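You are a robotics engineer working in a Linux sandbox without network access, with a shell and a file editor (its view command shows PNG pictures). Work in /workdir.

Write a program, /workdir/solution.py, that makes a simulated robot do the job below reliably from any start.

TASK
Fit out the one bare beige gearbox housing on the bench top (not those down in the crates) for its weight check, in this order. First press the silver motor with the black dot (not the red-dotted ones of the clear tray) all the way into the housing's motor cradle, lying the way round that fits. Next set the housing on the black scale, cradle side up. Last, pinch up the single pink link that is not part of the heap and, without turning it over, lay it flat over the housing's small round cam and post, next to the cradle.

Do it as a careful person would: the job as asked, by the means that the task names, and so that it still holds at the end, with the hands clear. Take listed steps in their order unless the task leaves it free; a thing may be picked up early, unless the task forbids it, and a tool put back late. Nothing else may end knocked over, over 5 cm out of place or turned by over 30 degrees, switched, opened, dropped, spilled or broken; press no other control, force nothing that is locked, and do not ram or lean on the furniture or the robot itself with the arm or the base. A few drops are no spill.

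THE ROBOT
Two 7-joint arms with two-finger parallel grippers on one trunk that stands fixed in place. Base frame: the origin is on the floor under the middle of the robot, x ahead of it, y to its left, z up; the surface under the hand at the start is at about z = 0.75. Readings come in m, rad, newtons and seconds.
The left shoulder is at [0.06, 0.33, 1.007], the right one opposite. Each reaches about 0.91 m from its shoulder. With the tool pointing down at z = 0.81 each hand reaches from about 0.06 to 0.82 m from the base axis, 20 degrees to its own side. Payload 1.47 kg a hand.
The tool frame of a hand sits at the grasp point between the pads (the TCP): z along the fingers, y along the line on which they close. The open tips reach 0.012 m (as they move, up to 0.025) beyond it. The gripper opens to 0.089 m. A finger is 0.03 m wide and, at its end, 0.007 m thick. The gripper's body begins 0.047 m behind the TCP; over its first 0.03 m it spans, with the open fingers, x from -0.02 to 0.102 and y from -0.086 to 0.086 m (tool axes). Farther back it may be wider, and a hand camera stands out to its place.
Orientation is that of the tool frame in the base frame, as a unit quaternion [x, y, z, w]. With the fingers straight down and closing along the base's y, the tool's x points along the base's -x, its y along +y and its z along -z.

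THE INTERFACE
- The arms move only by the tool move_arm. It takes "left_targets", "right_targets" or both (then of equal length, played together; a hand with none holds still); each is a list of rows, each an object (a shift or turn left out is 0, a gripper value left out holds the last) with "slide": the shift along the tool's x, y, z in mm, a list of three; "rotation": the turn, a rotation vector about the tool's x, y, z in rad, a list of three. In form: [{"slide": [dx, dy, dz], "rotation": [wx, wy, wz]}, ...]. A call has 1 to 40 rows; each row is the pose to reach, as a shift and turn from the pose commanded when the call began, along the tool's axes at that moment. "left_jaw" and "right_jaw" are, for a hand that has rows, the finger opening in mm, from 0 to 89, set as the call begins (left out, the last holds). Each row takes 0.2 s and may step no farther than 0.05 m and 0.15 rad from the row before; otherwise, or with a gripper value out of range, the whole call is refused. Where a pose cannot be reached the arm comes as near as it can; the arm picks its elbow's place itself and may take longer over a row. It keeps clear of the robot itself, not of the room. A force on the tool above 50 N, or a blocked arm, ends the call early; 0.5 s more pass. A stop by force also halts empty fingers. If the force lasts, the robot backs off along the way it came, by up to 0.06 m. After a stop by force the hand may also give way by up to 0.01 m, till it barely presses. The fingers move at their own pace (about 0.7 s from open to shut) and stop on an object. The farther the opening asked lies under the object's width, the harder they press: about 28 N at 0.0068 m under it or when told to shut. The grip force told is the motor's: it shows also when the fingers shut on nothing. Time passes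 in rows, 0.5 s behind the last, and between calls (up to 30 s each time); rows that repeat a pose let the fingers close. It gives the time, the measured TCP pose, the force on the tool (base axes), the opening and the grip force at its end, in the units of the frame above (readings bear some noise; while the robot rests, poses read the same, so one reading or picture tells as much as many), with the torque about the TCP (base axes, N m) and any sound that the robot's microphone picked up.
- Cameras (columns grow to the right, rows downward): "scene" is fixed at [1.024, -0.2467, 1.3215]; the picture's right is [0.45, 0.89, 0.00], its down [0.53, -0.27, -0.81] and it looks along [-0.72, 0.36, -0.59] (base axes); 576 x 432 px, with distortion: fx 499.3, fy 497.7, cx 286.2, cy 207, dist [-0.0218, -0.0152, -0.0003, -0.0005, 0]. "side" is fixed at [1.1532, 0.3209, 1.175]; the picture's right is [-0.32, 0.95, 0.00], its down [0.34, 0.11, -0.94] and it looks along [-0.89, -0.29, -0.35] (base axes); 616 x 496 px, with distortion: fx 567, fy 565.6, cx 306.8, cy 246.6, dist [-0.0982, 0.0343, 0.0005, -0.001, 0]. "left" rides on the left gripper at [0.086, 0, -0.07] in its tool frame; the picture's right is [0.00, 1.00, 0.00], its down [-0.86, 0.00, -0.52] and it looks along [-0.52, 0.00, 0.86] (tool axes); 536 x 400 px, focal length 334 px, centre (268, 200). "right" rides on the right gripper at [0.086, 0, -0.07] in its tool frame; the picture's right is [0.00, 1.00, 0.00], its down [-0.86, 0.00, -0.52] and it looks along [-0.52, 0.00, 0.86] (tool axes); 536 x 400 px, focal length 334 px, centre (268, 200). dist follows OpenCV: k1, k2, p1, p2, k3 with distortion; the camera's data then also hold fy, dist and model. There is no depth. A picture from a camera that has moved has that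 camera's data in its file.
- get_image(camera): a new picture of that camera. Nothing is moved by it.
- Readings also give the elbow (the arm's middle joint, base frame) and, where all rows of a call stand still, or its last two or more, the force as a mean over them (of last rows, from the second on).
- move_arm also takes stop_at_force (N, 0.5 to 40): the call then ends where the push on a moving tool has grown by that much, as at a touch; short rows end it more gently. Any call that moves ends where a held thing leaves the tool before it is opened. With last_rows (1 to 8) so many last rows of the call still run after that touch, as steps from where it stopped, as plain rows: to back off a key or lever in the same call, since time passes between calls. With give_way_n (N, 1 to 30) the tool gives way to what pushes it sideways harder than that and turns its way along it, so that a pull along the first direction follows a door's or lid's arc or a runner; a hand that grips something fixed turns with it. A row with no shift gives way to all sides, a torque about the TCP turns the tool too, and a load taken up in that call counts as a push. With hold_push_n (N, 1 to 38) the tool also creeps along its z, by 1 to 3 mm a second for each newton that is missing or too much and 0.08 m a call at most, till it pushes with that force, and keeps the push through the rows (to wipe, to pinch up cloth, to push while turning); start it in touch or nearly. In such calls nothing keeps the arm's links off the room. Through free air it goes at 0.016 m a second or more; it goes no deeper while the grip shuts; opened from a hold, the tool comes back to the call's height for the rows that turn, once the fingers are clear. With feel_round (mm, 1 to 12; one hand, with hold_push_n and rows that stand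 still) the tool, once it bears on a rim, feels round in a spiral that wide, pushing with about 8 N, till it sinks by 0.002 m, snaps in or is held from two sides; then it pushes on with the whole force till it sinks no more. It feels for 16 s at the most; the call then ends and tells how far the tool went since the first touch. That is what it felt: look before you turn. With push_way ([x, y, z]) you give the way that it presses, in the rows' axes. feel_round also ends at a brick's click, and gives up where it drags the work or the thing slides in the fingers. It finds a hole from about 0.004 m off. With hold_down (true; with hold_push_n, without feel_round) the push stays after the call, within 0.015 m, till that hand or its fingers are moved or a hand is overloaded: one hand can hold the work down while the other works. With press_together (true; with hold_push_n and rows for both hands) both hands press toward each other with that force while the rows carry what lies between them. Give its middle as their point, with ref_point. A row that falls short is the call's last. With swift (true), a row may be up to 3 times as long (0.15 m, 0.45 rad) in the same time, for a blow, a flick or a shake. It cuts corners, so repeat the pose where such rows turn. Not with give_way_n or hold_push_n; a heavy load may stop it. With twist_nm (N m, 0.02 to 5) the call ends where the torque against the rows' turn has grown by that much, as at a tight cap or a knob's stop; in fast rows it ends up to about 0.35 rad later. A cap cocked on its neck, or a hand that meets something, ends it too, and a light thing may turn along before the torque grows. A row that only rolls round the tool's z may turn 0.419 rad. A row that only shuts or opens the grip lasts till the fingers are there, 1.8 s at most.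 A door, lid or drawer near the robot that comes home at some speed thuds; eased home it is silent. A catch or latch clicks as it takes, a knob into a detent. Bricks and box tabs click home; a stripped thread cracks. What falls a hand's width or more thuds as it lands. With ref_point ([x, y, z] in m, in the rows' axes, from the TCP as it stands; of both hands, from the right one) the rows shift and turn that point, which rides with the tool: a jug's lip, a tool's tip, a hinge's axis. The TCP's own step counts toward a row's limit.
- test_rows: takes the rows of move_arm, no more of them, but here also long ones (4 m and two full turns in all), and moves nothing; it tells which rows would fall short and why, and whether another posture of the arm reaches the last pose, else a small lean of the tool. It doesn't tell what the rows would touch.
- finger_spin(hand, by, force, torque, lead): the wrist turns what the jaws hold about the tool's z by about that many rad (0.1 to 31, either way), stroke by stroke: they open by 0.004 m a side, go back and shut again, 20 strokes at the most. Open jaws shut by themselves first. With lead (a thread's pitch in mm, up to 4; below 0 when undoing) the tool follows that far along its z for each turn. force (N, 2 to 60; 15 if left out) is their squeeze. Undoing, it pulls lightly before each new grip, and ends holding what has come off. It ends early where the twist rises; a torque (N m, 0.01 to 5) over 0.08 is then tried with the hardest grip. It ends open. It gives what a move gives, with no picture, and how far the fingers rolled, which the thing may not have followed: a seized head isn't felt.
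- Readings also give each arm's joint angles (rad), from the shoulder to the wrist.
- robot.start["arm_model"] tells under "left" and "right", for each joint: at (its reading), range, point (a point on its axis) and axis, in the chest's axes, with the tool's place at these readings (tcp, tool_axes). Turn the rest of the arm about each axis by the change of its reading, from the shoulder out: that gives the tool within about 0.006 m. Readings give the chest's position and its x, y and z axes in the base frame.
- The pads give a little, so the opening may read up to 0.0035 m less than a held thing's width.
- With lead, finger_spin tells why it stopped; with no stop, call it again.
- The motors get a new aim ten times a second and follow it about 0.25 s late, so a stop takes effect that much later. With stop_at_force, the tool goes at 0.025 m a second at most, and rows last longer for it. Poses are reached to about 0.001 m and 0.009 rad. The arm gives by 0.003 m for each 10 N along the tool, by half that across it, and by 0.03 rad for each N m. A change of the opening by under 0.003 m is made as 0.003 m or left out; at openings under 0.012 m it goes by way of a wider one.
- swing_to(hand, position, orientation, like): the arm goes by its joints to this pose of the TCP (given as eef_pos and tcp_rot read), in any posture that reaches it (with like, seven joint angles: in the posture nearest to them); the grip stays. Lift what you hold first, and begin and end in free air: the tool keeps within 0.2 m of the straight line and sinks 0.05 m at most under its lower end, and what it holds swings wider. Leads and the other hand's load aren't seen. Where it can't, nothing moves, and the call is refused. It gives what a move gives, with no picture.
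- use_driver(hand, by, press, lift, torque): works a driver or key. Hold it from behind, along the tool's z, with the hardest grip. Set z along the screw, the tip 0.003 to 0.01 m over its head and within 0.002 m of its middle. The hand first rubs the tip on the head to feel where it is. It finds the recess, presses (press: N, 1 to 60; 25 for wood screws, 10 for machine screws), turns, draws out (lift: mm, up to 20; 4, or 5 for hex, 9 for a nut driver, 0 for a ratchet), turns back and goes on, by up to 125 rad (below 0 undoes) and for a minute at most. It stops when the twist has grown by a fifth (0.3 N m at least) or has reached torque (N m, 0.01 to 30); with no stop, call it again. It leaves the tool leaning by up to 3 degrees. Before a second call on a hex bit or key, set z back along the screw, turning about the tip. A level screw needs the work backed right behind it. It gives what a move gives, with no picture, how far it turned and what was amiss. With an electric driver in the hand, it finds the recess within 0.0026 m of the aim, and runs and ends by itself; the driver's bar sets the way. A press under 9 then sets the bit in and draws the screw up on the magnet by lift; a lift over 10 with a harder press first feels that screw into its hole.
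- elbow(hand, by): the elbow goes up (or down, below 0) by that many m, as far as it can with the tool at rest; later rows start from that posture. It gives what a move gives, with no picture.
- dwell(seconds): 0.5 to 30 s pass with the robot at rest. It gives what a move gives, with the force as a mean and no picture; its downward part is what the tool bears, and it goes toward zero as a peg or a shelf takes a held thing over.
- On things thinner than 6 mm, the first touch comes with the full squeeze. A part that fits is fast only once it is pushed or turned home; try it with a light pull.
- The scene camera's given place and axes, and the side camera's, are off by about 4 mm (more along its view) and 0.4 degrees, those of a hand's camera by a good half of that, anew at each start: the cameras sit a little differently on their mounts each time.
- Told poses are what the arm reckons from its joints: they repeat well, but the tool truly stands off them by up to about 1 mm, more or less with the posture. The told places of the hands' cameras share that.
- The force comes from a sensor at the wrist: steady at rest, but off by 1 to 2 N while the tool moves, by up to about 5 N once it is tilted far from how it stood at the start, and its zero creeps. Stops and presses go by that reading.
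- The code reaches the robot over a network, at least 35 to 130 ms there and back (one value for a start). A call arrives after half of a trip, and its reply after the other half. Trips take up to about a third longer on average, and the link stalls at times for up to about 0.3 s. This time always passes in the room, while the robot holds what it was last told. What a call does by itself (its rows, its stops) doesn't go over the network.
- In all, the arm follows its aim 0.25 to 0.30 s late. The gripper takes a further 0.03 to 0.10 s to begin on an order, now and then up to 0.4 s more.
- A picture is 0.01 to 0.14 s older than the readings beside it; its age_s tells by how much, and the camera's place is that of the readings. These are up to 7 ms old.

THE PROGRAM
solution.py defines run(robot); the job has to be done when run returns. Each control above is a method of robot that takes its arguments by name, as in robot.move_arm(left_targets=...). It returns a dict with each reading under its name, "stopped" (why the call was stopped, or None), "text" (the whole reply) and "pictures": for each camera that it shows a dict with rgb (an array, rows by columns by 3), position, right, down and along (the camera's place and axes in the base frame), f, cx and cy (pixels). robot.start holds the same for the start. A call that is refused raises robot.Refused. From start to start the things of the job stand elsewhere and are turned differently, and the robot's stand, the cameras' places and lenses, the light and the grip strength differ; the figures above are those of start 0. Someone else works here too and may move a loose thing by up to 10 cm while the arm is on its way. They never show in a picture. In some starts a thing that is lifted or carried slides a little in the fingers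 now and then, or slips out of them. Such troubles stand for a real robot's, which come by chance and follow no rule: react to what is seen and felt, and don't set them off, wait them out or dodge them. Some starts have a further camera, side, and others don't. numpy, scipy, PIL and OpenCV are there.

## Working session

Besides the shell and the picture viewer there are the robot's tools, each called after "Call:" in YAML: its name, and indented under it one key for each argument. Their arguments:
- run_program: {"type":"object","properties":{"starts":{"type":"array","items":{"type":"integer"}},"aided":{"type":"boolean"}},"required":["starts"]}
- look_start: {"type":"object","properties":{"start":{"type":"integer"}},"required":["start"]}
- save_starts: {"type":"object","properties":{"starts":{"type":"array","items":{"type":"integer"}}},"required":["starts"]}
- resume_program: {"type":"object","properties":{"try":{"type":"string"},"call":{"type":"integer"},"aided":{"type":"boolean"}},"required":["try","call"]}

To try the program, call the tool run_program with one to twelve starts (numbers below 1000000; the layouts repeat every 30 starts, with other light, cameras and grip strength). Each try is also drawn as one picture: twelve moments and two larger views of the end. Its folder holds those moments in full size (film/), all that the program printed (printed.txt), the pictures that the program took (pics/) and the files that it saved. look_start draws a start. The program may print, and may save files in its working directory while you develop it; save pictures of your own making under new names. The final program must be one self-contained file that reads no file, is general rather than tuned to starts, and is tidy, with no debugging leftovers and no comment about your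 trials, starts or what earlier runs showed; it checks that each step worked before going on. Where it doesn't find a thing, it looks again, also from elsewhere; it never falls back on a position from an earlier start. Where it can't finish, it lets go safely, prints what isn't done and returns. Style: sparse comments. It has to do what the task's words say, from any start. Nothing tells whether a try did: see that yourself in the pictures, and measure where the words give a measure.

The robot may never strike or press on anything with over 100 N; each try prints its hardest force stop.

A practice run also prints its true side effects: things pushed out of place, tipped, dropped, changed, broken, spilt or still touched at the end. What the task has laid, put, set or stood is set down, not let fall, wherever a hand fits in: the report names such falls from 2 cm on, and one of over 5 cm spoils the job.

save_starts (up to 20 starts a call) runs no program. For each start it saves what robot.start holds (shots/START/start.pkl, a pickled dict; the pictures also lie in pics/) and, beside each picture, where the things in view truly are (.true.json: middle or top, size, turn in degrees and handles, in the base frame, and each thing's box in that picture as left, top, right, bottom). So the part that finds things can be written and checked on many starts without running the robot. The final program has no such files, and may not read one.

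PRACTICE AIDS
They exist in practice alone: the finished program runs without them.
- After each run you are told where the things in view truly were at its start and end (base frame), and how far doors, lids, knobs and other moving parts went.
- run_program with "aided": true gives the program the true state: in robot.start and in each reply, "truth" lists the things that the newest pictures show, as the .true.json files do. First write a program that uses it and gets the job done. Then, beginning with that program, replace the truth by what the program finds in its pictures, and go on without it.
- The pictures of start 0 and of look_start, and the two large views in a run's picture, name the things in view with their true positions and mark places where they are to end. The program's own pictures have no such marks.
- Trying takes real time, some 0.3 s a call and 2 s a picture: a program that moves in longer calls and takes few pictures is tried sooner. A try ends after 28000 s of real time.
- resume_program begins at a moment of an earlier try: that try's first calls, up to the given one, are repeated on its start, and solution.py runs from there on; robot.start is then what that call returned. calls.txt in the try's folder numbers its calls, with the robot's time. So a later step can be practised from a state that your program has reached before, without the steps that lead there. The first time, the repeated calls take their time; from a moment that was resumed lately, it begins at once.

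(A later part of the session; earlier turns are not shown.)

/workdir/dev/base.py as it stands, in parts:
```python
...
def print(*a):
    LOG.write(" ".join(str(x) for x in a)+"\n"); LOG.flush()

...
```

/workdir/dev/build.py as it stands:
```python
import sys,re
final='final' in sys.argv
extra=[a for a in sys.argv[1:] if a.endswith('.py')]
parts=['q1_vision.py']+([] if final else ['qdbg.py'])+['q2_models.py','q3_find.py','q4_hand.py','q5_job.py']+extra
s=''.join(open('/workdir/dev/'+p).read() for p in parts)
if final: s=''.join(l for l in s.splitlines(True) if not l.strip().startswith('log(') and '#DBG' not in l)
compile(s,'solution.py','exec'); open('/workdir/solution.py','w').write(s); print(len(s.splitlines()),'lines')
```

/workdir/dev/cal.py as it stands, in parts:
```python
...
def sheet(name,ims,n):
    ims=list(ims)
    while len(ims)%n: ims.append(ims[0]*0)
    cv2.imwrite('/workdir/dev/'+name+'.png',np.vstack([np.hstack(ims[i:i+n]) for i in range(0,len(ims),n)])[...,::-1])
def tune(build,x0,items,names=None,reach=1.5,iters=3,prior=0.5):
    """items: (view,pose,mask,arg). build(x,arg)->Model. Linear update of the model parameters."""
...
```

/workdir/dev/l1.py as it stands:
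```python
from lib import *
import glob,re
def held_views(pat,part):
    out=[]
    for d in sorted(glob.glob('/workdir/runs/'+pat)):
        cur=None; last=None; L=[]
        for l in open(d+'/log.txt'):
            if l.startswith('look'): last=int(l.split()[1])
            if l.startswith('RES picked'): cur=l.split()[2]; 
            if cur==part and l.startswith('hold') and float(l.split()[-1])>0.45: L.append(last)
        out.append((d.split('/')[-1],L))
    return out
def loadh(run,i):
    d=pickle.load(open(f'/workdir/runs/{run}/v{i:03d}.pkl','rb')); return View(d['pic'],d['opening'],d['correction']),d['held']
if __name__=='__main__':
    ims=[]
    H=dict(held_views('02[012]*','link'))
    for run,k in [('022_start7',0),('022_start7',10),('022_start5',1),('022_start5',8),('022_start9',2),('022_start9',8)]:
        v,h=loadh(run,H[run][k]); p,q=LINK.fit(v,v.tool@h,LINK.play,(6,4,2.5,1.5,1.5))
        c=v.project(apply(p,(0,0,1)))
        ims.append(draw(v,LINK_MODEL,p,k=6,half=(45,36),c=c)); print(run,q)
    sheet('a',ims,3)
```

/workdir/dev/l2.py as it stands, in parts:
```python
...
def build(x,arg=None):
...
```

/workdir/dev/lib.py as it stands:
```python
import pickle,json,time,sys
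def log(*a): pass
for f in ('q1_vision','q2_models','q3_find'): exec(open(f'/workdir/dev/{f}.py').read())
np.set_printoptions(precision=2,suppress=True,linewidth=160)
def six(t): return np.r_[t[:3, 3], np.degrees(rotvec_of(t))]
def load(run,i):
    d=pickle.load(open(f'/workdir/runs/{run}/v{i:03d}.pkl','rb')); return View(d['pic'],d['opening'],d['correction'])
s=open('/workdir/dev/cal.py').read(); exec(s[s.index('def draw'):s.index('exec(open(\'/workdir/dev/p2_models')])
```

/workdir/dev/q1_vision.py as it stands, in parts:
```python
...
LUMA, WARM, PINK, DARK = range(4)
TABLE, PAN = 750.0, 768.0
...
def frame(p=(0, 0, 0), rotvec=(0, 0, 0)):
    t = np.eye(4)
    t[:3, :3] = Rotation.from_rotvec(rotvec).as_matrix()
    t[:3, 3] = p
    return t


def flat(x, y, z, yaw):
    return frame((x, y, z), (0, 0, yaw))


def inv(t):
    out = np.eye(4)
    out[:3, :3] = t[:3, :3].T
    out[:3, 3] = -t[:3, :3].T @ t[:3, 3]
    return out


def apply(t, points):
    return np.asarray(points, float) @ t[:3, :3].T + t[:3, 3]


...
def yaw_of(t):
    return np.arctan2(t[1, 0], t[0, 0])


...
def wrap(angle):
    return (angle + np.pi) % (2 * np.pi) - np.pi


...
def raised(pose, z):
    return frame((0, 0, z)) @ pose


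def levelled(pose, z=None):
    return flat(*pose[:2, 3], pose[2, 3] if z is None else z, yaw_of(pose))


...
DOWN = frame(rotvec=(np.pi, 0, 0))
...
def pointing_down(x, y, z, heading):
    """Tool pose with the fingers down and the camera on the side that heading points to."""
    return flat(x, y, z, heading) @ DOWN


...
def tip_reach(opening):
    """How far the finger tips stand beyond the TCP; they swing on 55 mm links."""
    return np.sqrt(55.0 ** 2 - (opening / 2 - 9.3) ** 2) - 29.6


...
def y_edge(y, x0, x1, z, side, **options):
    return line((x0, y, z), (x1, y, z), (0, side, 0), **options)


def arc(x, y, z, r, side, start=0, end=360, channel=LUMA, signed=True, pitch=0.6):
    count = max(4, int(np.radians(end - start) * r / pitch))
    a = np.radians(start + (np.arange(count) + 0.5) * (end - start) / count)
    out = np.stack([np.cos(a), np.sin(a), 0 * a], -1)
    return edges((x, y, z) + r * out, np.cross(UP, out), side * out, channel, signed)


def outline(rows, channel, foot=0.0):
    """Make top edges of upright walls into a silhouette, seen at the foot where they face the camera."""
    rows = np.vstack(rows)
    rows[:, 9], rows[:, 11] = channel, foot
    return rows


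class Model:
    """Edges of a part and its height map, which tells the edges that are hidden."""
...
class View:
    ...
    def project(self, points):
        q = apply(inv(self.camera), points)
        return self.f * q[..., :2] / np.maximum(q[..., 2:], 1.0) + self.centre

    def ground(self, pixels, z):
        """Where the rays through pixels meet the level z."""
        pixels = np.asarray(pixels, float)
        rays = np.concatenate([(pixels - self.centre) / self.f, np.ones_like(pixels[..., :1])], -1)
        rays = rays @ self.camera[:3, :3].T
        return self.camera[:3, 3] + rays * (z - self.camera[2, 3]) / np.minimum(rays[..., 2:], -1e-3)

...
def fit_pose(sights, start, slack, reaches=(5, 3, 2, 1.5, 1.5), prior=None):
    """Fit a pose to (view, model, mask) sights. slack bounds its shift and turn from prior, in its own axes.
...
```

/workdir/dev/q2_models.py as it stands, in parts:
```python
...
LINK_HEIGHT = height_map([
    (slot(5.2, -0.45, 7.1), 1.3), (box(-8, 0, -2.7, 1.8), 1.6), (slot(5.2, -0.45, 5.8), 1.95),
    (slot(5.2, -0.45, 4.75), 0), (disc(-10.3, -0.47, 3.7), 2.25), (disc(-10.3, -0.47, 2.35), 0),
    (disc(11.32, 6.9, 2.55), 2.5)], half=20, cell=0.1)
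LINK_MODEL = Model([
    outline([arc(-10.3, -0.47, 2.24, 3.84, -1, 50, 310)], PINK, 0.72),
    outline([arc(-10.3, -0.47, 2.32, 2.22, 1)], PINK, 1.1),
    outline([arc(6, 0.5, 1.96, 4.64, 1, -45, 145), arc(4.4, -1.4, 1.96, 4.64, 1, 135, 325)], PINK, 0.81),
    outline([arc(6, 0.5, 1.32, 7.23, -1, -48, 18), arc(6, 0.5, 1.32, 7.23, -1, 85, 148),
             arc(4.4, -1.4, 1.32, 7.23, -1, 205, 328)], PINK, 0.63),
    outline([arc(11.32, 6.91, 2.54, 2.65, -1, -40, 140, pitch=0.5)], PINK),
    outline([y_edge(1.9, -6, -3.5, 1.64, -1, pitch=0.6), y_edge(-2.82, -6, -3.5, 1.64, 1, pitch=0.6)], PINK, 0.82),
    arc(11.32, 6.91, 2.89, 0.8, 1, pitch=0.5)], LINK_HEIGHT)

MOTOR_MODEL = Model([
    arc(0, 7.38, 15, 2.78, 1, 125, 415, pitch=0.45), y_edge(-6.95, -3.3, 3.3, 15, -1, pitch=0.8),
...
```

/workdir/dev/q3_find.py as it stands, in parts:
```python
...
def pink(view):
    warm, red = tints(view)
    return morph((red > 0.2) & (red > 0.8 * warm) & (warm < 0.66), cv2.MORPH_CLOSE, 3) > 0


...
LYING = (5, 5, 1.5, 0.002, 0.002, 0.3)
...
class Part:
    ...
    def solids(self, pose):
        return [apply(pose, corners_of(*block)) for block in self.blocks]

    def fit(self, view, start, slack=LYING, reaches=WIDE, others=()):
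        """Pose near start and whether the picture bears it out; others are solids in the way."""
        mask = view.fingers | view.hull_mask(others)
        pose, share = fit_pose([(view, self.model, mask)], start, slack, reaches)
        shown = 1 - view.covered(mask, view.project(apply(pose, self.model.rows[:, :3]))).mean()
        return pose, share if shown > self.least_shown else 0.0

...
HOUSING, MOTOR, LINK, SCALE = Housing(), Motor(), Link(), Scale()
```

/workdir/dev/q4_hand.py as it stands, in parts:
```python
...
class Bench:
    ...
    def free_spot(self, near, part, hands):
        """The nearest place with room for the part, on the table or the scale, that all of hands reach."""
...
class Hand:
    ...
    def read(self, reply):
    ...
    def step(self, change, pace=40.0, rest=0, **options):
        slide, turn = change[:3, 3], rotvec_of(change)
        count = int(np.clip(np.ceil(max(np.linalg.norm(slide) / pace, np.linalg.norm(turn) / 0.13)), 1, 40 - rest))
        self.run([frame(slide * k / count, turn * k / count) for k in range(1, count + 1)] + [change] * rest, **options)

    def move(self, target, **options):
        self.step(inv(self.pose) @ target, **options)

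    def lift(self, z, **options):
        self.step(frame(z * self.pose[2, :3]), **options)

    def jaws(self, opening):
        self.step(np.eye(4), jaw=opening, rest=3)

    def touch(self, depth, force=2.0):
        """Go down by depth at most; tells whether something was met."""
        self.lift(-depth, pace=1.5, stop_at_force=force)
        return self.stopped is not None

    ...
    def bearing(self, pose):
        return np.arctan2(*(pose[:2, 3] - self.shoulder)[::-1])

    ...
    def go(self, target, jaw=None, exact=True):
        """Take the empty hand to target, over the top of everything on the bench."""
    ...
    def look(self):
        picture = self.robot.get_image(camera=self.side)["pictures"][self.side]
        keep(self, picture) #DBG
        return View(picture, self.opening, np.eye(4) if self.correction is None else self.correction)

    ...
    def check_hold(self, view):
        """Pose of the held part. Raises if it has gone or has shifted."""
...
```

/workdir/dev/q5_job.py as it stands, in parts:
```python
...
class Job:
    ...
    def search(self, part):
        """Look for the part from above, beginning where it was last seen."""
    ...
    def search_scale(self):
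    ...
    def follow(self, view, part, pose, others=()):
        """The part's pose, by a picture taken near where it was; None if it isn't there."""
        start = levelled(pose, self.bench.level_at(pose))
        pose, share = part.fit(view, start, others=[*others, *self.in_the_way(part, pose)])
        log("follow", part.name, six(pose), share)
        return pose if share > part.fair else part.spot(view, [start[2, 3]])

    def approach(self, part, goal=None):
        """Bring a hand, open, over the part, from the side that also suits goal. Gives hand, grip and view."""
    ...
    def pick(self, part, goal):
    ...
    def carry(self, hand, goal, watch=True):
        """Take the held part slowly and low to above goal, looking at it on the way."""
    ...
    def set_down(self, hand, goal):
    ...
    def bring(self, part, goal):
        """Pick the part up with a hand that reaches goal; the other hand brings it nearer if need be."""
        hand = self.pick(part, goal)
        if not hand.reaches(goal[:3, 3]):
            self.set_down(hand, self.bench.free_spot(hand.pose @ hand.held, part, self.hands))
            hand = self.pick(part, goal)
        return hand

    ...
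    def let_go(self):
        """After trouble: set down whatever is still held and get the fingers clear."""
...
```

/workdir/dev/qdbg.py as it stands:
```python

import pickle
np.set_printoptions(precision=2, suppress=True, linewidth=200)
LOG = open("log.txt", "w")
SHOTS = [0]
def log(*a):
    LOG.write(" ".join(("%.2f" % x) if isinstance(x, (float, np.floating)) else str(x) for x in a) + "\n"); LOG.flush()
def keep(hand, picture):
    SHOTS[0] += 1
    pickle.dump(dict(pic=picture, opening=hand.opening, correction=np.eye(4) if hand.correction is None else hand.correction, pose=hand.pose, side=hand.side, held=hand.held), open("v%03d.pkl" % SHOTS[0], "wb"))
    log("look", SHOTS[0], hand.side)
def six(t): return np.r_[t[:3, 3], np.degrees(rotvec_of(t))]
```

```bash
cd /workdir/dev; cat > l3.py <<'E'
import sys; sys.argv=sys.argv[:1]
exec(open('l2.py').read())
T=[]
for d in sorted(glob.glob('/workdir/runs/02[012]*')):
    for l in open(d+'/log.txt'):
        if l.startswith('look'): last=int(l.split()[1])
        m=re.match(r'follow link \[(.*?)\] (.*)',l)
        if m and float(m.group(2))>0.55:
            s=np.array(m.group(1).split(),float); T.append((load(d.split('/')[-1],last),flat(*s[:3],np.radians(s[5]))))
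print(len(T))
x=np.array(x0,float)
for it in range(6):
    m=build(x); items=[];Q=[];Q2=[];per={};Z=[]
    for run,v,p0 in V:
        p,q=fit_pose([(v,m,v.fingers)],p0,LINK.play,(6,4,2.5,1.5,1.5)); items.append((v,p,v.fingers,None)); Q.append(q)
        per.setdefault((run,tuple(np.round((inv(v.tool)@p0)[:3,3],2))),[]).append(np.r_[apply(inv(p0)@p,LINK.key)[:2]-LINK.key[:2],np.degrees(yaw_of(inv(p0)@p))])
    for v,p0 in T:
        p,q=fit_pose([(v,m,v.fingers)],p0,LYING,(6,4,2.5,1.5,1.5)); items+=[(v,p,v.fingers,None)]*2; Q2.append(q); Z.append(p[2,3])
    sd=np.sqrt(np.mean([np.var(a,0) for a in per.values() if len(a)>2],0))
    print(it,'share',np.percentile(Q,[0,10,50]),np.percentile(Q2,[0,10,50]),'sd',sd,np.array(Z))
    if it<5: x=tune(build,x,items,names if it==4 else [],iters=1,prior=0.15)
print(dict(zip(names,x.round(2).tolist())))
E
python l3.py
```

```text
65
16
0 share [0.54 0.64 0.73] [0.8  0.89 0.98] sd [0.04 0.13 0.34] [750.61 750.43 750.42 750.25 770.54 750.91 751.2  750.95 750.14 770.44 770.25 750.45 750.95 750.8  750.34 750.8 ]
med err px 0.272 {0: -10.31, 1: -0.46, 2: 3.74, 3: 2.45, 4: 0.32, 5: 2.14, 6: 2.23, 7: 1.06, 8: 5.21, 9: -0.46, 10: 0.8, 11: 0.94, 12: 4.65, 13: 2.02, 14: 0.61, 15: 7.15, 16: 1.58, 17: 0.14, 18: 11.32, 19: 6.95, 20: 2.6, 21: 2.62, 22: -0.13, 23: 1.94, 24: -2.76, 25: 1.7, 26: 0.63, 27: 2.92, 28: 0.77}
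1 share [0.71 0.78 0.86] [0.85 0.9  0.97] sd [0.03 0.08 0.26] [750.23 750.19 750.26 749.36 770.5  750.62 750.78 750.96 750.04 769.99 769.72 750.25 750.7  750.39 750.14 750.59]
med err px 0.242 {0: -10.33, 1: -0.46, 2: 3.67, 3: 2.59, 4: 0.1, 5: 2.12, 6: 2.24, 7: 1.01, 8: 5.21, 9: -0.47, 10: 0.79, 11: 0.93, 12: 4.68, 13: 2.07, 14: 0.53, 15: 7.12, 16: 1.67, 17: -0.06, 18: 11.32, 19: 6.97, 20: 2.61, 21: 2.65, 22: -0.1, 23: 1.93, 24: -2.7, 25: 1.81, 26: 0.43, 27: 2.95, 28: 0.77}
2 share [0.74 0.81 0.88] [0.86 0.9  0.96] sd [0.03 0.08 0.25] [750.36 749.79 750.22 749.07 770.09 750.24 750.59 751.01 749.85 769.83 769.77 750.02 750.46 750.25 749.95 750.34]
med err px 0.235 {0: -10.34, 1: -0.45, 2: 3.65, 3: 2.66, 4: 0.05, 5: 2.11, 6: 2.25, 7: 0.97, 8: 5.21, 9: -0.47, 10: 0.78, 11: 0.92, 12: 4.69, 13: 2.1, 14: 0.5, 15: 7.12, 16: 1.7, 17: -0.12, 18: 11.31, 19: 6.98, 20: 2.64, 21: 2.63, 22: -0.04, 23: 1.86, 24: -2.64, 25: 1.89, 26: 0.2, 27: 2.97, 28: 0.77}
3 share [0.71 0.81 0.89] [0.85 0.88 0.96] sd [0.03 0.07 0.23] [750.08 749.62 750.03 748.97 769.82 750.16 750.49 750.87 749.84 769.59 769.6  749.99 750.32 750.1  749.87 750.34]
med err px 0.236 {0: -10.34, 1: -0.45, 2: 3.66, 3: 2.68, 4: 0.07, 5: 2.14, 6: 2.31, 7: 0.78, 8: 5.22, 9: -0.47, 10: 0.78, 11: 0.93, 12: 4.7, 13: 2.11, 14: 0.48, 15: 7.12, 16: 1.7, 17: -0.13, 18: 11.31, 19: 6.99, 20: 2.66, 21: 2.6, 22: -0.0, 23: 1.76, 24: -2.55, 25: 2.01, 26: 0.04, 27: 2.97, 28: 0.77}
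4 share [0.72 0.84 0.9 ] [0.84 0.86 0.95] sd [0.03 0.06 0.22] [750.13 749.55 750.08 749.07 769.71 749.97 750.36 750.93 749.64 769.55 769.42 749.82 750.21 750.07 749.9  750.15]
med err px 0.234 {'sx': -10.34, 'sy': -0.45, 'sro': 3.66, 'szt': 2.69, 'szf': 0.08, 'sri': 2.16, 'szt2': 2.34, 'szf2': 0.7, 'ox': 5.22, 'oy': -0.47, 'hx': 0.78, 'hy': 0.93, 'ori': 4.7, 'ozt': 2.12, 'ozf': 0.48, 'oro': 7.12, 'ozt2': 1.7, 'ozf2': -0.13, 'lx': 11.32, 'ly': 6.99, 'lr': 2.66, 'lzt': 2.6, 'lzf': -0.01, 'b1': 1.67, 'b2': -2.49, 'bzt': 2.11, 'bzf': -0.09, 'hz': 2.97, 'hr': 0.77}
5 share [0.73 0.85 0.9 ] [0.85 0.88 0.95] sd [0.03 0.06 0.23] [750.1  749.57 749.96 748.91 769.91 749.96 750.42 750.96 749.53 769.7  769.48 749.83 750.25 749.98 749.76 750.05]
{'sx': -10.34, 'sy': -0.45, 'sro': 3.66, 'szt': 2.69, 'szf': 0.08, 'sri': 2.16, 'szt2': 2.34, 'szf2': 0.7, 'ox': 5.22, 'oy': -0.47, 'hx': 0.78, 'hy': 0.93, 'ori': 4.7, 'ozt': 2.12, 'ozf': 0.48, 'oro': 7.12, 'ozt2': 1.7, 'ozf2': -0.13, 'lx': 11.32, 'ly': 6.99, 'lr': 2.66, 'lzt': 2.6, 'lzf': -0.01, 'b1': 1.67, 'b2': -2.49, 'bzt': 2.11, 'bzf': -0.09, 'hz': 2.97, 'hr': 0.77}
```

```bash
cd /workdir/dev; python - <<'E'
s=open('q2_models.py').read()
a=s.index("LINK_MODEL = Model(["); b=s.index("MOTOR_MODEL = Model([")
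s=s[:a]+'''LINK_MODEL = Model([
    outline([arc(-10.34, -0.45, 2.69, 3.66, -1, 50, 310)], PINK, 0.08),
    outline([arc(-10.34, -0.45, 2.34, 2.16, 1)], PINK, 0.7),
    outline([arc(6, 0.46, 2.12, 4.7, 1, -45, 145), arc(4.44, -1.4, 2.12, 4.7, 1, 135, 325)], PINK, 0.48),
    outline([arc(6, 0.46, 1.7, 7.12, -1, -48, 18), arc(6, 0.46, 1.7, 7.12, -1, 85, 148),
             arc(4.44, -1.4, 1.7, 7.12, -1, 205, 328)], PINK, -0.13),
    outline([arc(11.32, 6.99, 2.6, 2.66, -1, -40, 140, pitch=0.5)], PINK),
    outline([y_edge(1.7, -6, -3.5, 2.1, -1, pitch=0.6), y_edge(-2.5, -6, -3.5, 2.1, 1, pitch=0.6)], PINK),
    arc(11.32, 6.99, 2.97, 0.77, 1, pitch=0.5)], LINK_HEIGHT)

'''+s[b:]
open('q2_models.py','w').write(s)
E
cat > x1.py <<'E'

def run(robot):
    job = Job(robot)
    job.search_scale()
    for part, spot, moves in ((HOUSING, (-3, -35), [(-40, 0, 4), (40, 0, 2), (0, 30, 8)]), (MOTOR, (0, 0), [(-30, 0, 3), (0, -20, 3), (15, 15, 8)]), (LINK, (0, 0), [(-30, 0, 3), (0, -20, 3), (15, 15, 8)])):
        for dx, dy, n in moves:
            hand, grip, view = job.approach(part)
            pose = job.bench.parts[part]
            p = apply(pose, (*spot, part.blocks[0][5]))
            hand.go(pointing_down(p[0], p[1], p[2] + tip_reach(0) + 8, yaw_of(hand.pose)), jaw=0)
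            hand.touch(15)
            hand.step(frame(hand.pose[:3, :3].T @ (dx, dy, 0)), pace=4, hold_push_n=n)
            hand.lift(25)
            hand, grip, view = job.approach(part)
            print(part.name, (dx, dy, n), "moved", (job.bench.parts[part] - pose)[:3, 3], np.degrees(wrap(yaw_of(job.bench.parts[part]) - yaw_of(pose))))
E
python build.py x1.py
```

```text
1134 lines
```

Call:
run_program:
  starts: [13]
  aided: true

```text
start 13: the program ran to its end; ended at 180 s after 140 calls; force stops 0; side effects: none; picture: runs/023_start13/film.png
truly, at the start (base frame, m): bare housing middle [0.391, 0.18, 0.761], turned -59.0 degrees; parts scale pan top [0.577, -0.07, 0.768], turned 90.0 degrees; crank link middle [0.333, 0.028, 0.752], turned 97.0 degrees; cam and post top [0.412, 0.176, 0.765], turned -59.0 degrees; parts scale middle [0.595, -0.07, 0.759], turned 90.0 degrees; reject dish middle [0.54, 0.135, 0.762], turned 90.0 degrees; rubber stamp middle [0.65, -0.22, 0.789], turned -180.0 degrees; black-dotted motor middle [0.443, 0.08, 0.757], turned 90.0 degrees; marker pen middle [0.61, 0.13, 0.759], turned 102.0 degrees; ink pad middle [0.575, -0.325, 0.758], turned 90.0 degrees; parts scale tare button middle [0.681, -0.015, 0.769], slid to -0.0 (shut 0.0, open 0.002); toy motor middle [0.725, 0.182, 0.772], turned 92.0 degrees; toy motor middle [0.725, 0.156, 0.772], turned 91.0 degrees; toy motor middle [0.726, 0.132, 0.772], turned 93.0 degrees; toy motor middle [0.727, 0.107, 0.772], turned 92.0 degrees; toy motor middle [0.767, 0.208, 0.772], turned 91.0 degrees
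truly, at the end (base frame, m): bare housing middle [0.35, 0.289, 0.761], turned -60.0 degrees; parts scale pan top [0.577, -0.07, 0.768], turned 90.0 degrees; crank link middle [0.33, 0.02, 0.752], turned 96.0 degrees; cam and post top [0.371, 0.284, 0.765], turned -60.0 degrees; black-dotted motor middle [0.434, 0.075, 0.757], turned 90.0 degrees; reject dish middle [0.54, 0.135, 0.762], turned 90.0 degrees; parts scale middle [0.595, -0.07, 0.759], turned 90.0 degrees; marker pen middle [0.61, 0.13, 0.759], turned 102.0 degrees; ink pad middle [0.575, -0.325, 0.758], turned 90.0 degrees; parts scale tare button middle [0.681, -0.015, 0.769], slid to -0.0 (shut 0.0, open 0.002); rubber stamp middle [0.65, -0.22, 0.789], turned -180.0 degrees; toy motor middle [0.727, 0.107, 0.772], turned 92.0 degrees; toy motor middle [0.726, 0.132, 0.772], turned 93.0 degrees; toy motor middle [0.725, 0.156, 0.772], turned 91.0 degrees; piece counter middle [0.75, 0.015, 0.759], turned 90.0 degrees; toy motor middle [0.725, 0.182, 0.772], turned 92.0 degrees
truly, parts that move: parts scale tare button slides from 0 (shut) to 2 (open) mm: -0 at the start, -0 to -0 on the way, -0 at the end; contact arm turns from -4 (shut) to 100 (open) degrees: 100 at the start, 100 to 100 on the way, 100 at the end; count key slides from 0 (shut) to 2 (open) mm: -0 at the start, -0 to -0 on the way, -0 at the end; zero key slides from 0 (shut) to 2 (open) mm: -0 at the start, -0 to -0 on the way, -0 at the end
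housing (-40, 0, 4) moved [-35.91  -0.58   0.24] -0.16451263093128246
housing (40, 0, 2) moved [32.2   0.13  0.16] 0.11830030720691496
housing (0, 30, 8) moved [ 2.27 27.35  0.04] -0.5620586868931593
motor (-30, 0, 3) moved [-24.1   -0.15  -0.09] 0.0189787739775275
motor (0, -20, 3) moved [ -0.01 -17.41   0.23] -0.14272928882629118
motor (15, 15, 8) moved [14.22 11.36  0.47] 0.33373051647581786
link (-30, 0, 3) moved [-19.51  -2.17  -0.29] -2.202708051234854
link (0, -20, 3) moved [  2.97 -17.12   0.51] 2.141754880474717
link (15, 15, 8) moved [13.22 10.92 -0.02] -0.600253045548389
```

```bash
cd /workdir/dev; cat > x2.py <<'E'

def run(robot):
    job = Job(robot)
    job.search_scale()
    rng = np.random.default_rng(int(robot.start["left_eef_pos"][0] * 1e4))
    for part in (LINK, MOTOR):
        for k in range(5):
            try:
                job.approach(HOUSING)
                seat = job.bench.parts[HOUSING] @ part.seat
                hand = job.bring(part, seat)
                job.carry(hand, seat)
                view = hand.look(); pose = hand.check_hold(view)
                seat = job.follow(view, HOUSING, job.bench.parts[HOUSING], part.solids(pose)) @ part.seat
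                high = k % 2
                off = rng.normal(0, 1, 2) * (6 if high else 1)
                z = (pose[2, 3] - seat[2, 3]) if high else part.rim + 1.3
                hand.step(inv(view.tool) @ seat @ frame((*off, z)) @ inv(inv(view.tool) @ pose), pace=5)
                hand.jaws(part.width + 3)
                hand.part = None
                hand.lift(27)
                hand.jaws(part.gape)
                view = hand.look()
                log("RES DROP", part.name, off, z, SHOTS[0])
                fits = [part.fit(view, seat @ frame((*(off * a), dz)), (8, 8, 3, .3, .3, .3)) for a in (0, 1) for dz in (0, part.rim / 2, part.rim)]
                pose, share = max(fits, key=lambda f: f[1])
                log("RES fit", six(inv(seat) @ pose), share)
                grip = inv(hand.held)
                if share < 0.45: pose = seat @ frame((*off, part.rim / 2))
                target = levelled(pose) @ grip
                hand.move(raised(target, 15)); hand.touch(15)
                hand.jaws(part.width - 14)
                log("RES pinch", hand.opening, hand.squeeze, hand.pose[2, 3] - target[2, 3])
                hand.look()
                if hand.opening < part.width - 12: hand.jaws(part.gape); hand.lift(30); break
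                hand.part = part
                job.set_down(hand, job.bench.free_spot(pose, part, [hand]))
            except (Trouble, LookupError) as e:
                log("RES TROUBLE", e); job.let_go()
                if isinstance(e, LookupError): break
E
python build.py x2.py
```

```text
1159 lines
```

Call:
run_program:
  starts: [13,9,5]
  aided: true

```text
start 13: the program ran to its end; ended at 131 s after 89 calls; force stops 0; side effects: suspect motor tipped; picture: runs/024_start13/film.png
truly, at the start (base frame, m): bare housing middle [0.391, 0.18, 0.761], turned -59.0 degrees; parts scale pan top [0.577, -0.07, 0.768], turned 90.0 degrees; crank link middle [0.333, 0.028, 0.752], turned 97.0 degrees; cam and post top [0.412, 0.176, 0.765], turned -59.0 degrees; parts scale middle [0.595, -0.07, 0.759], turned 90.0 degrees; reject dish middle [0.54, 0.135, 0.762], turned 90.0 degrees; rubber stamp middle [0.65, -0.22, 0.789], turned -180.0 degrees; black-dotted motor middle [0.443, 0.08, 0.757], turned 90.0 degrees; marker pen middle [0.61, 0.13, 0.759], turned 102.0 degrees; ink pad middle [0.575, -0.325, 0.758], turned 90.0 degrees; parts scale tare button middle [0.681, -0.015, 0.769], slid to -0.0 (shut 0.0, open 0.002); toy motor middle [0.725, 0.182, 0.772], turned 92.0 degrees; toy motor middle [0.725, 0.156, 0.772], turned 91.0 degrees; toy motor middle [0.726, 0.132, 0.772], turned 93.0 degrees; toy motor middle [0.727, 0.107, 0.772], turned 92.0 degrees; toy motor middle [0.767, 0.208, 0.772], turned 91.0 degrees
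truly, at the end (base frame, m): bare housing middle [0.41, 0.169, 0.761], turned -53.0 degrees; parts scale pan top [0.577, -0.07, 0.768], turned 90.0 degrees; crank link middle [0.438, 0.167, 0.767], turned -135.0 degrees; cam and post top [0.432, 0.167, 0.765], turned -53.0 degrees; black-dotted motor middle [0.424, 0.2, 0.769], turned -60.0 degrees; reject dish middle [0.54, 0.135, 0.762], turned 90.0 degrees; marker pen middle [0.61, 0.13, 0.759], turned 102.0 degrees; toy motor middle [0.725, 0.182, 0.772], turned 92.0 degrees; toy motor middle [0.725, 0.156, 0.772], turned 91.0 degrees; toy motor middle [0.726, 0.132, 0.772], turned 93.0 degrees; toy motor middle [0.727, 0.107, 0.772], turned 92.0 degrees; parts scale middle [0.595, -0.07, 0.759], turned 90.0 degrees; parts scale tare button middle [0.681, -0.015, 0.769], slid to -0.0 (shut 0.0, open 0.002); ink pad middle [0.575, -0.325, 0.758], turned 90.0 degrees; toy motor middle [0.767, 0.208, 0.772], turned 91.0 degrees; toy motor middle [0.768, 0.183, 0.772], turned 92.0 degrees
truly, parts that move: parts scale tare button slides from 0 (shut) to 2 (open) mm: -0 at the start, -0 to -0 on the way, -0 at the end; contact arm turns from -4 (shut) to 100 (open) degrees: 100 at the start, 100 to 100 on the way, 100 at the end; count key slides from 0 (shut) to 2 (open) mm: -0 at the start, -0 to -0 on the way, -0 at the end; zero key slides from 0 (shut) to 2 (open) mm: -0 at the start, -0 to -0 on the way, -0 at the end

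start 9: the program ran to its end; ended at 304 s after 199 calls; force stops 0; side effects: link tipped; suspect motor tipped; link doesn't lie flat; picture: runs/024_start9/film.png
truly, at the start (base frame, m): bare housing middle [0.388, 0.149, 0.761], turned -54.0 degrees; parts scale pan top [0.577, -0.12, 0.768], turned 90.0 degrees; crank link middle [0.382, -0.077, 0.752], turned -139.0 degrees; cam and post top [0.41, 0.146, 0.765], turned -54.0 degrees; parts scale middle [0.595, -0.12, 0.759], turned 90.0 degrees; toy motor middle [0.725, 0.131, 0.772], turned 92.0 degrees; marker pen middle [0.61, 0.08, 0.759], turned 102.0 degrees; reject dish middle [0.54, 0.085, 0.762], turned 90.0 degrees; black-dotted motor middle [0.443, 0.03, 0.757], turned 90.0 degrees; toy motor middle [0.767, 0.157, 0.772], turned 90.0 degrees; toy motor middle [0.725, 0.106, 0.772], turned 91.0 degrees; toy motor middle [0.768, 0.132, 0.772], turned 92.0 degrees; toy motor middle [0.726, 0.081, 0.772], turned 92.0 degrees; toy motor middle [0.809, 0.183, 0.772], turned 90.0 degrees; toy motor middle [0.768, 0.107, 0.772], turned 91.0 degrees; toy motor middle [0.81, 0.158, 0.772], turned 92.0 degrees
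truly, at the end (base frame, m): bare housing middle [0.391, 0.151, 0.761], turned -63.0 degrees; parts scale pan top [0.577, -0.12, 0.768], turned 90.0 degrees; crank link middle [0.422, 0.156, 0.763], turned -61.0 degrees; cam and post top [0.412, 0.145, 0.765], turned -63.0 degrees; rubber stamp middle [0.65, -0.27, 0.789], turned -180.0 degrees; parts scale middle [0.595, -0.12, 0.759], turned 90.0 degrees; ink pad middle [0.575, -0.375, 0.758], turned 90.0 degrees; parts scale tare button middle [0.681, -0.065, 0.769], slid to -0.0 (shut 0.0, open 0.002); contact arm middle [0.806, -0.15, 0.826], turned to 100.0 degrees (shut -4.0, open 100.0); piece counter middle [0.75, -0.035, 0.759], turned 90.0 degrees; count key middle [0.768, -0.044, 0.768], slid to -0.0 (shut 0.0, open 0.002); black-dotted motor middle [0.423, 0.186, 0.767], turned -101.0 degrees; motor tester plug middle [0.75, -0.45, 0.802], turned 90.0 degrees; zero key middle [0.768, -0.02, 0.768], slid to -0.0 (shut 0.0, open 0.002); reject dish middle [0.54, 0.085, 0.762], turned 90.0 degrees; marker pen middle [0.61, 0.08, 0.759], turned 102.0 degrees
truly, parts that move: parts scale tare button slides from 0 (shut) to 2 (open) mm: -0 at the start, -0 to -0 on the way, -0 at the end; contact arm turns from -4 (shut) to 100 (open) degrees: 100 at the start, 100 to 100 on the way, 100 at the end; count key slides from 0 (shut) to 2 (open) mm: -0 at the start, -0 to -0 on the way, -0 at the end; zero key slides from 0 (shut) to 2 (open) mm: -0 at the start, -0 to -0 on the way, -0 at the end

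start 5: the program ran to its end; ended at 267 s after 175 calls; force stops 0; side effects: suspect motor tipped; picture: runs/024_start5/film.png
truly, at the start (base frame, m): bare housing middle [0.448, 0.116, 0.761], turned -9.0 degrees; parts scale pan top [0.627, -0.12, 0.768], turned 90.0 degrees; crank link middle [0.5, -0.086, 0.752], turned -48.0 degrees; cam and post top [0.465, 0.129, 0.765], turned -9.0 degrees; black-dotted motor middle [0.493, 0.03, 0.757], turned 90.0 degrees; parts scale middle [0.645, -0.12, 0.759], turned 90.0 degrees; reject dish middle [0.59, 0.085, 0.762], turned 90.0 degrees; rubber stamp middle [0.7, -0.27, 0.789], turned -180.0 degrees; parts scale tare button middle [0.731, -0.065, 0.769], slid to -0.0 (shut 0.0, open 0.002); marker pen middle [0.66, 0.08, 0.759], turned 102.0 degrees; ink pad middle [0.625, -0.375, 0.758], turned 90.0 degrees; piece counter middle [0.8, -0.035, 0.759], turned 90.0 degrees; toy motor middle [0.777, 0.056, 0.772], turned 91.0 degrees; contact arm middle [0.856, -0.15, 0.826], turned to 100.0 degrees (shut -4.0, open 100.0); count key middle [0.818, -0.044, 0.768], slid to -0.0 (shut 0.0, open 0.002)
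truly, at the end (base frame, m): bare housing middle [0.465, 0.148, 0.761], turned -7.0 degrees; parts scale pan top [0.627, -0.12, 0.768], turned 90.0 degrees; crank link middle [0.529, 0.147, 0.752], turned 66.0 degrees; cam and post top [0.482, 0.162, 0.765], turned -7.0 degrees; parts scale middle [0.645, -0.12, 0.759], turned 90.0 degrees; rubber stamp middle [0.7, -0.27, 0.789], turned -180.0 degrees; ink pad middle [0.625, -0.375, 0.758], turned 90.0 degrees; parts scale tare button middle [0.731, -0.065, 0.769], slid to -0.0 (shut 0.0, open 0.002); black-dotted motor middle [0.406, 0.208, 0.757], turned 174.0 degrees; contact arm middle [0.856, -0.15, 0.826], turned to 100.0 degrees (shut -4.0, open 100.0); reject dish middle [0.59, 0.085, 0.762], turned 90.0 degrees; piece counter middle [0.8, -0.035, 0.759], turned 90.0 degrees; marker pen middle [0.66, 0.08, 0.759], turned 102.0 degrees; count key middle [0.818, -0.044, 0.768], slid to -0.0 (shut 0.0, open 0.002); motor tester plug middle [0.8, -0.45, 0.802], turned 90.0 degrees; zero key middle [0.818, -0.02, 0.768], slid to -0.0 (shut 0.0, open 0.002)
truly, parts that move: parts scale tare button slides from 0 (shut) to 2 (open) mm: -0 at the start, -0 to -0 on the way, -0 at the end; contact arm turns from -4 (shut) to 100 (open) degrees: 100 at the start, 100 to 100 on the way, 100 at the end; count key slides from 0 (shut) to 2 (open) mm: -0 at the start, -0 to -0 on the way, -0 at the end; zero key slides from 0 (shut) to 2 (open) mm: -0 at the start, -0 to -0 on the way, -0 at the end
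```

```bash
cd /workdir/runs; for d in 024*; do echo $d; grep "RES DROP\|RES fit\|RES pinch\|RES TROU" $d/log.txt; done
```

```text
024_start13
RES DROP link [-0.42  0.03] 4.85 16
RES fit [  0.8    1.66   3.21 -21.34   4.46  -3.89] 0.96
RES pinch 15.20 0.10 0.89
RES DROP motor [-0.17 -0.23] 10.70 27
RES fit [  1.3   -2.69   6.18 -21.55  -6.57   3.59] 0.93
RES pinch 22.40 0.00 1.30
024_start5
RES DROP link [-1.45 -2.26] 4.85 16
RES fit [-0.24 -2.8   4.69 19.2   4.25 -1.58] 0.95
RES pinch 29.30 27.80 0.01
RES DROP link [13.13 -3.36] 7.84 23
RES fit [ 17.23  -5.02   1.11 -45.02   2.94  -1.13] 0.18
RES pinch 15.60 0.20 3.75
RES DROP motor [0.52 0.76] 10.70 33
RES fit [ 1.86  1.91  5.01 17.05 -6.92 -1.67] 0.92
RES pinch 29.60 21.80 3.58
RES TROUBLE the motor is nowhere to be seen
024_start9
RES DROP link [ 1.14 -1.08] 4.85 16
RES fit [ 1.25 -0.61  4.06 10.47 19.03  1.54] 0.91
RES pinch 29.20 22.90 0.06
RES DROP link [0.96 9.41] 7.06 23
RES fit [  0.39  11.59   2.54 -16.09  -5.3    0.51] 0.96
RES pinch 15.10 0.10 1.64
RES DROP motor [0.63 0.84] 10.70 34
RES fit [ 0.87  1.67  4.25 18.28 -6.5  -0.75] 0.95
RES pinch 29.60 18.30 2.61
RES DROP motor [ 1.81 11.38] 22.11 41
RES fit [  2.45   7.3    7.05  27.1  -22.38 -37.43] 0.76
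RES pinch 27.90 18.20 1.14
RES TROUBLE the motor left the fingers
RES TROUBLE the motor is nowhere to be seen
```

```bash
cd /workdir/dev; cat > v2.py <<'E'
from lib import *
# usage: v2.py zoom ncols run:i,i,i ...
k=float(sys.argv[1]); n=int(sys.argv[2]); ims=[]
for a in sys.argv[3:]:
    run,idx=a.split(':')
    for i in map(int,idx.split(',')):
        v=load(run,i); c=v.project(apply(v.tool,(0,0,38))); W,H=400,300
        M=np.array([[1/k,0,c[0]-W/2/k],[0,1/k,c[1]-H/2/k]])
        if k<1: M=np.array([[536/W,0,0],[0,400/H,0]])
        im=cv2.warpAffine((255*(v.rgb.clip(0,255)/255)**.7).astype(np.uint8),M,(W,H),flags=cv2.INTER_CUBIC|cv2.WARP_INVERSE_MAP)
        cv2.putText(im,run[9:]+':'+str(i),(5,20),0,.7,(255,255,0),2); ims.append(im)
sheet('a',ims,n)
E
python v2.py 2 4 024_start13:16,17,27,28 024_start5:23,24,33,34 024_start9:23,24,41,42
```

```text
(no output)
```

View /workdir/dev/a.png

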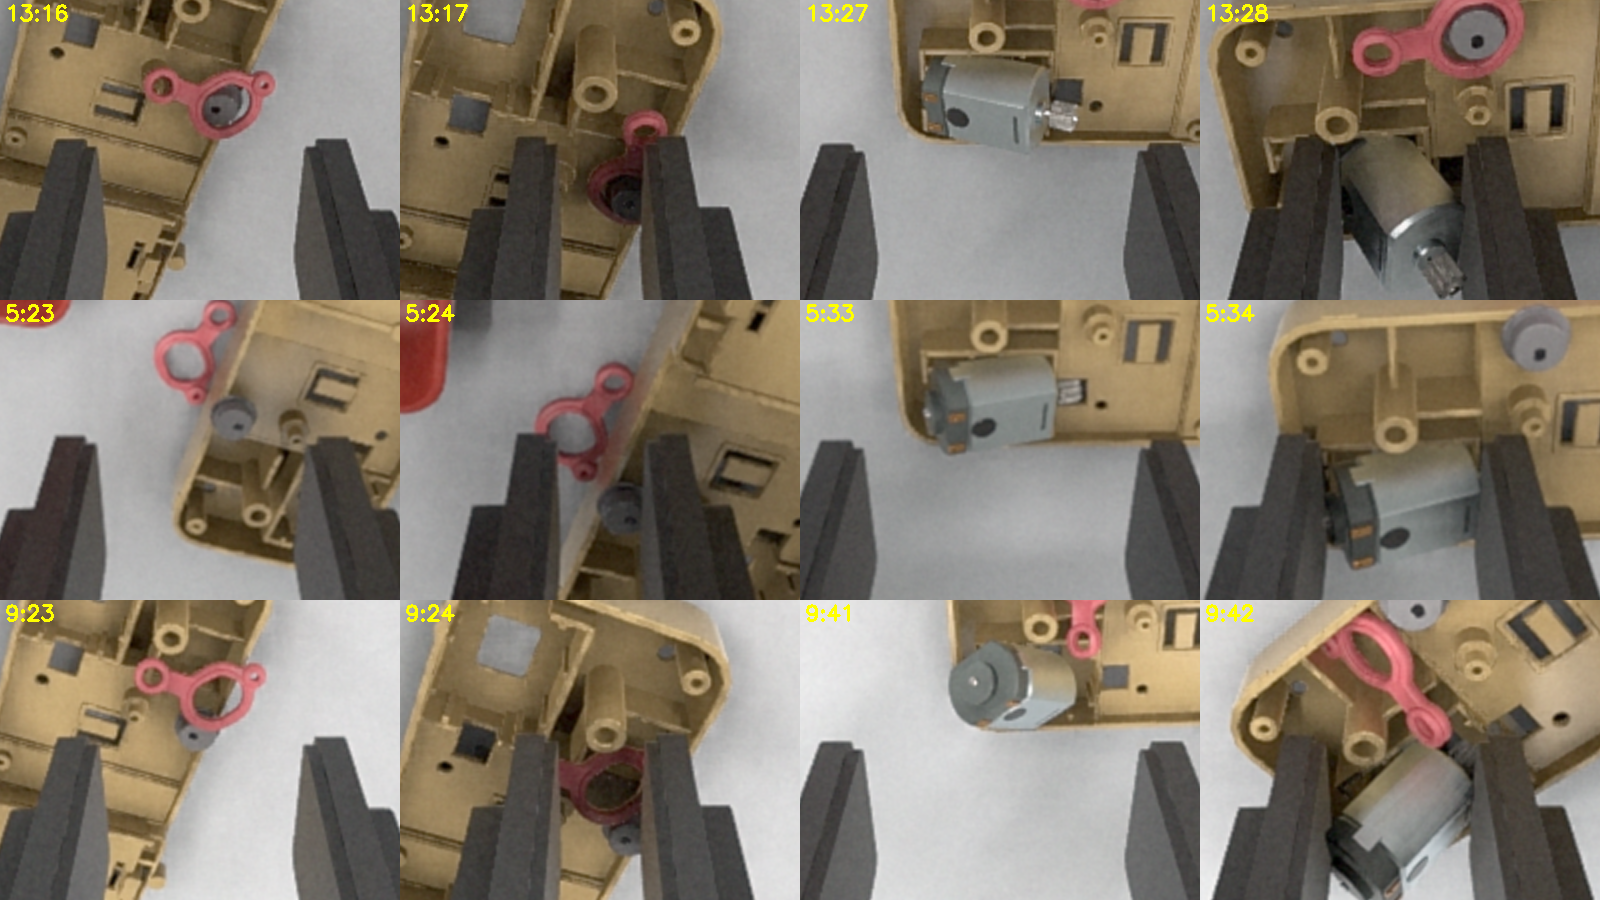

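```bash
cd /workdir/dev; grep -A12 "RES pinch 29.60 21" ../runs/024_start5/log.txt | cut -c1-130; grep -n "^look\|^follow motor" ../runs/024_start5/log.txt | sed -n 36,46p | tr '\n' ' '; python v2.py 2 4 024_start5:35,36,37,38 024_start9:43,44,45,46
```

```text
RES pinch 29.60 21.80 3.58
look 34 left
step left [437.7 198.3 801.4] -11 jaw None 27.90 16.20 -0.10 
step left [437.8 198.4 799.7] -11 jaw None 27.90 16.80 -0.10 stopped in row 3 (left hand): the force on the tool changed by as muc
step left [437.8 198.4 799.7] -11 jaw 48.00 48.10 0.00 0.10 
step left [437.3 198.3 826.4] -11 jaw None 48.10 0.10 0.10 
step left [438.2 198.7 874.8] -11 jaw None 48.10 0.00 -0.10 
step left [490.4 136.2 875.2] -99 jaw 68.00 68.00 0.00 0.30 
step left [490.2 136.4 801.6] -98 jaw 68.00 68.00 0.10 0.10 
look 35 left
follow housing [496.39 145.9  748.35  -0.01  -0.    -5.46] 0.07
spot housing [0.85 0.12 0.29 0.26 0.1 ]
step left [490.9 137.7 875.7] -98 jaw None 68.00 0.00 -0.40 
167:look 35 left 173:look 36 left 178:look 37 left 179:follow motor [440.6  200.8  749.94  -0.     0.   -10.15] 0.09 183:look 38 left 187:look 39 left 191:look 40 left 195:look 41 left 199:look 42 left 203:look 43 left 207:look 44 left 
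```

View /workdir/dev/a.png

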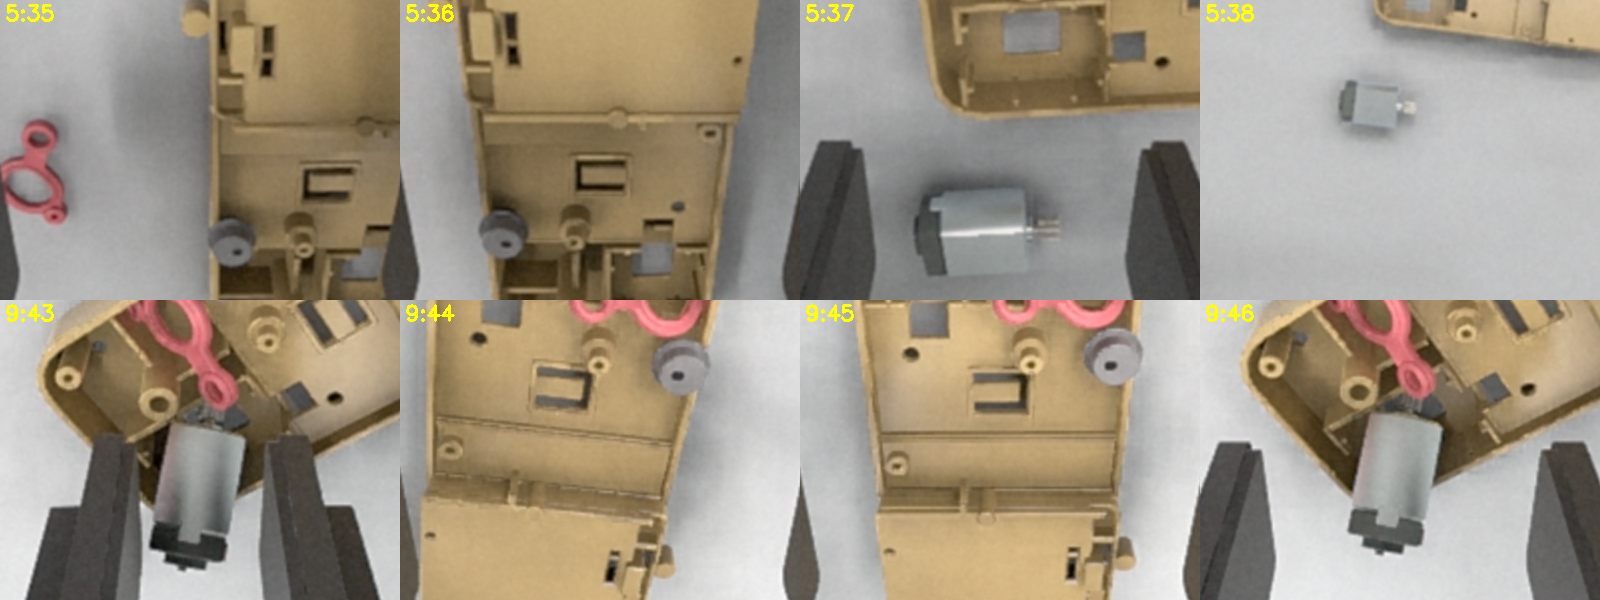

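```bash
cd /workdir/dev; cat > x3.py <<'E'

def lean(x, y, z, heading, angle, bite):
    """tool pose with tool point bite at x,y,z"""
    return flat(x, y, z, heading) @ DOWN @ frame(rotvec=(0, np.radians(angle), 0)) @ frame(-np.array(bite, float))

def run(robot):
    job = Job(robot)
    job.search_scale()
    job.search(HOUSING)
    for part, spot in ((MOTOR, (420, -10)), (LINK, (420, -90))):
        hand = job.hands[1]
        job.search(part)
        b = hand.bearing(flat(*spot, 0, 0))
        job.hand_for = lambda *p: hand
        goal = flat(*spot, TABLE, b - yaw_of(part.grip))
        pose = job.bench.parts[part]
        job.pick(part, goal)
        tool = flat(*spot, 0, b) @ DOWN
        goal = levelled(tool @ hand.held, TABLE)
        job.set_down(hand, goal)
        x, y = hand.pose[:2, 3]
        for k in range(4):
            tr = tip_reach(part.width)
            if part is MOTOR:
                bite, a0, a1, z0, z1 = (-6, 0, tr - 2), -12, 62, 8.5, 11
            else:
                bite, a0, a1, z0, z1 = (12, 0, tr - 1), -30, 68, 2.5, 28
                if k:
                    view = hand.look(); pts = view.ground(np.argwhere(pink(view))[:, ::-1], TABLE + 1)
                    pts = pts[np.linalg.norm(pts[:, :2] - (x, y), axis=1) < 60]
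                    log("RES link at", pts.mean(0) - (x, y, 0))
                    break
            hand.move(lean(x, y, TABLE + z0 + 25, b, a0, bite), jaw=part.gape)
            hand.look()
            hand.move(lean(x, y, TABLE + z0 + 5, b, a0, bite))
            hand.touch(5 if part is MOTOR else 9)
            if part is LINK: hand.lift(-1)
            hand.jaws(part.width - 9)
            log("RES grip", hand.opening, apply(hand.pose, bite))
            hand.lift(z1 - z0 + 6)
            hand.run([inv(hand.pose) @ lean(x, y, TABLE + z1 + 6, b, a, bite) for a in np.linspace(a0, a1, 16)[1:]])
            hand.look()
            hand.touch(9)
            log("RES release", hand.stopped, apply(hand.pose, bite))
            hand.jaws(part.gape)
            hand.lift(25)
            hand.run([inv(hand.pose) @ lean(x, y, TABLE + 40, b, a, bite) for a in np.linspace(a1, 0, 12)[1:]])
            hand.move(pointing_down(x, y, TABLE + 57, b))
            hand.look()
            log("RES after", SHOTS[0])
E
python build.py x3.py
```

```text
1169 lines
```

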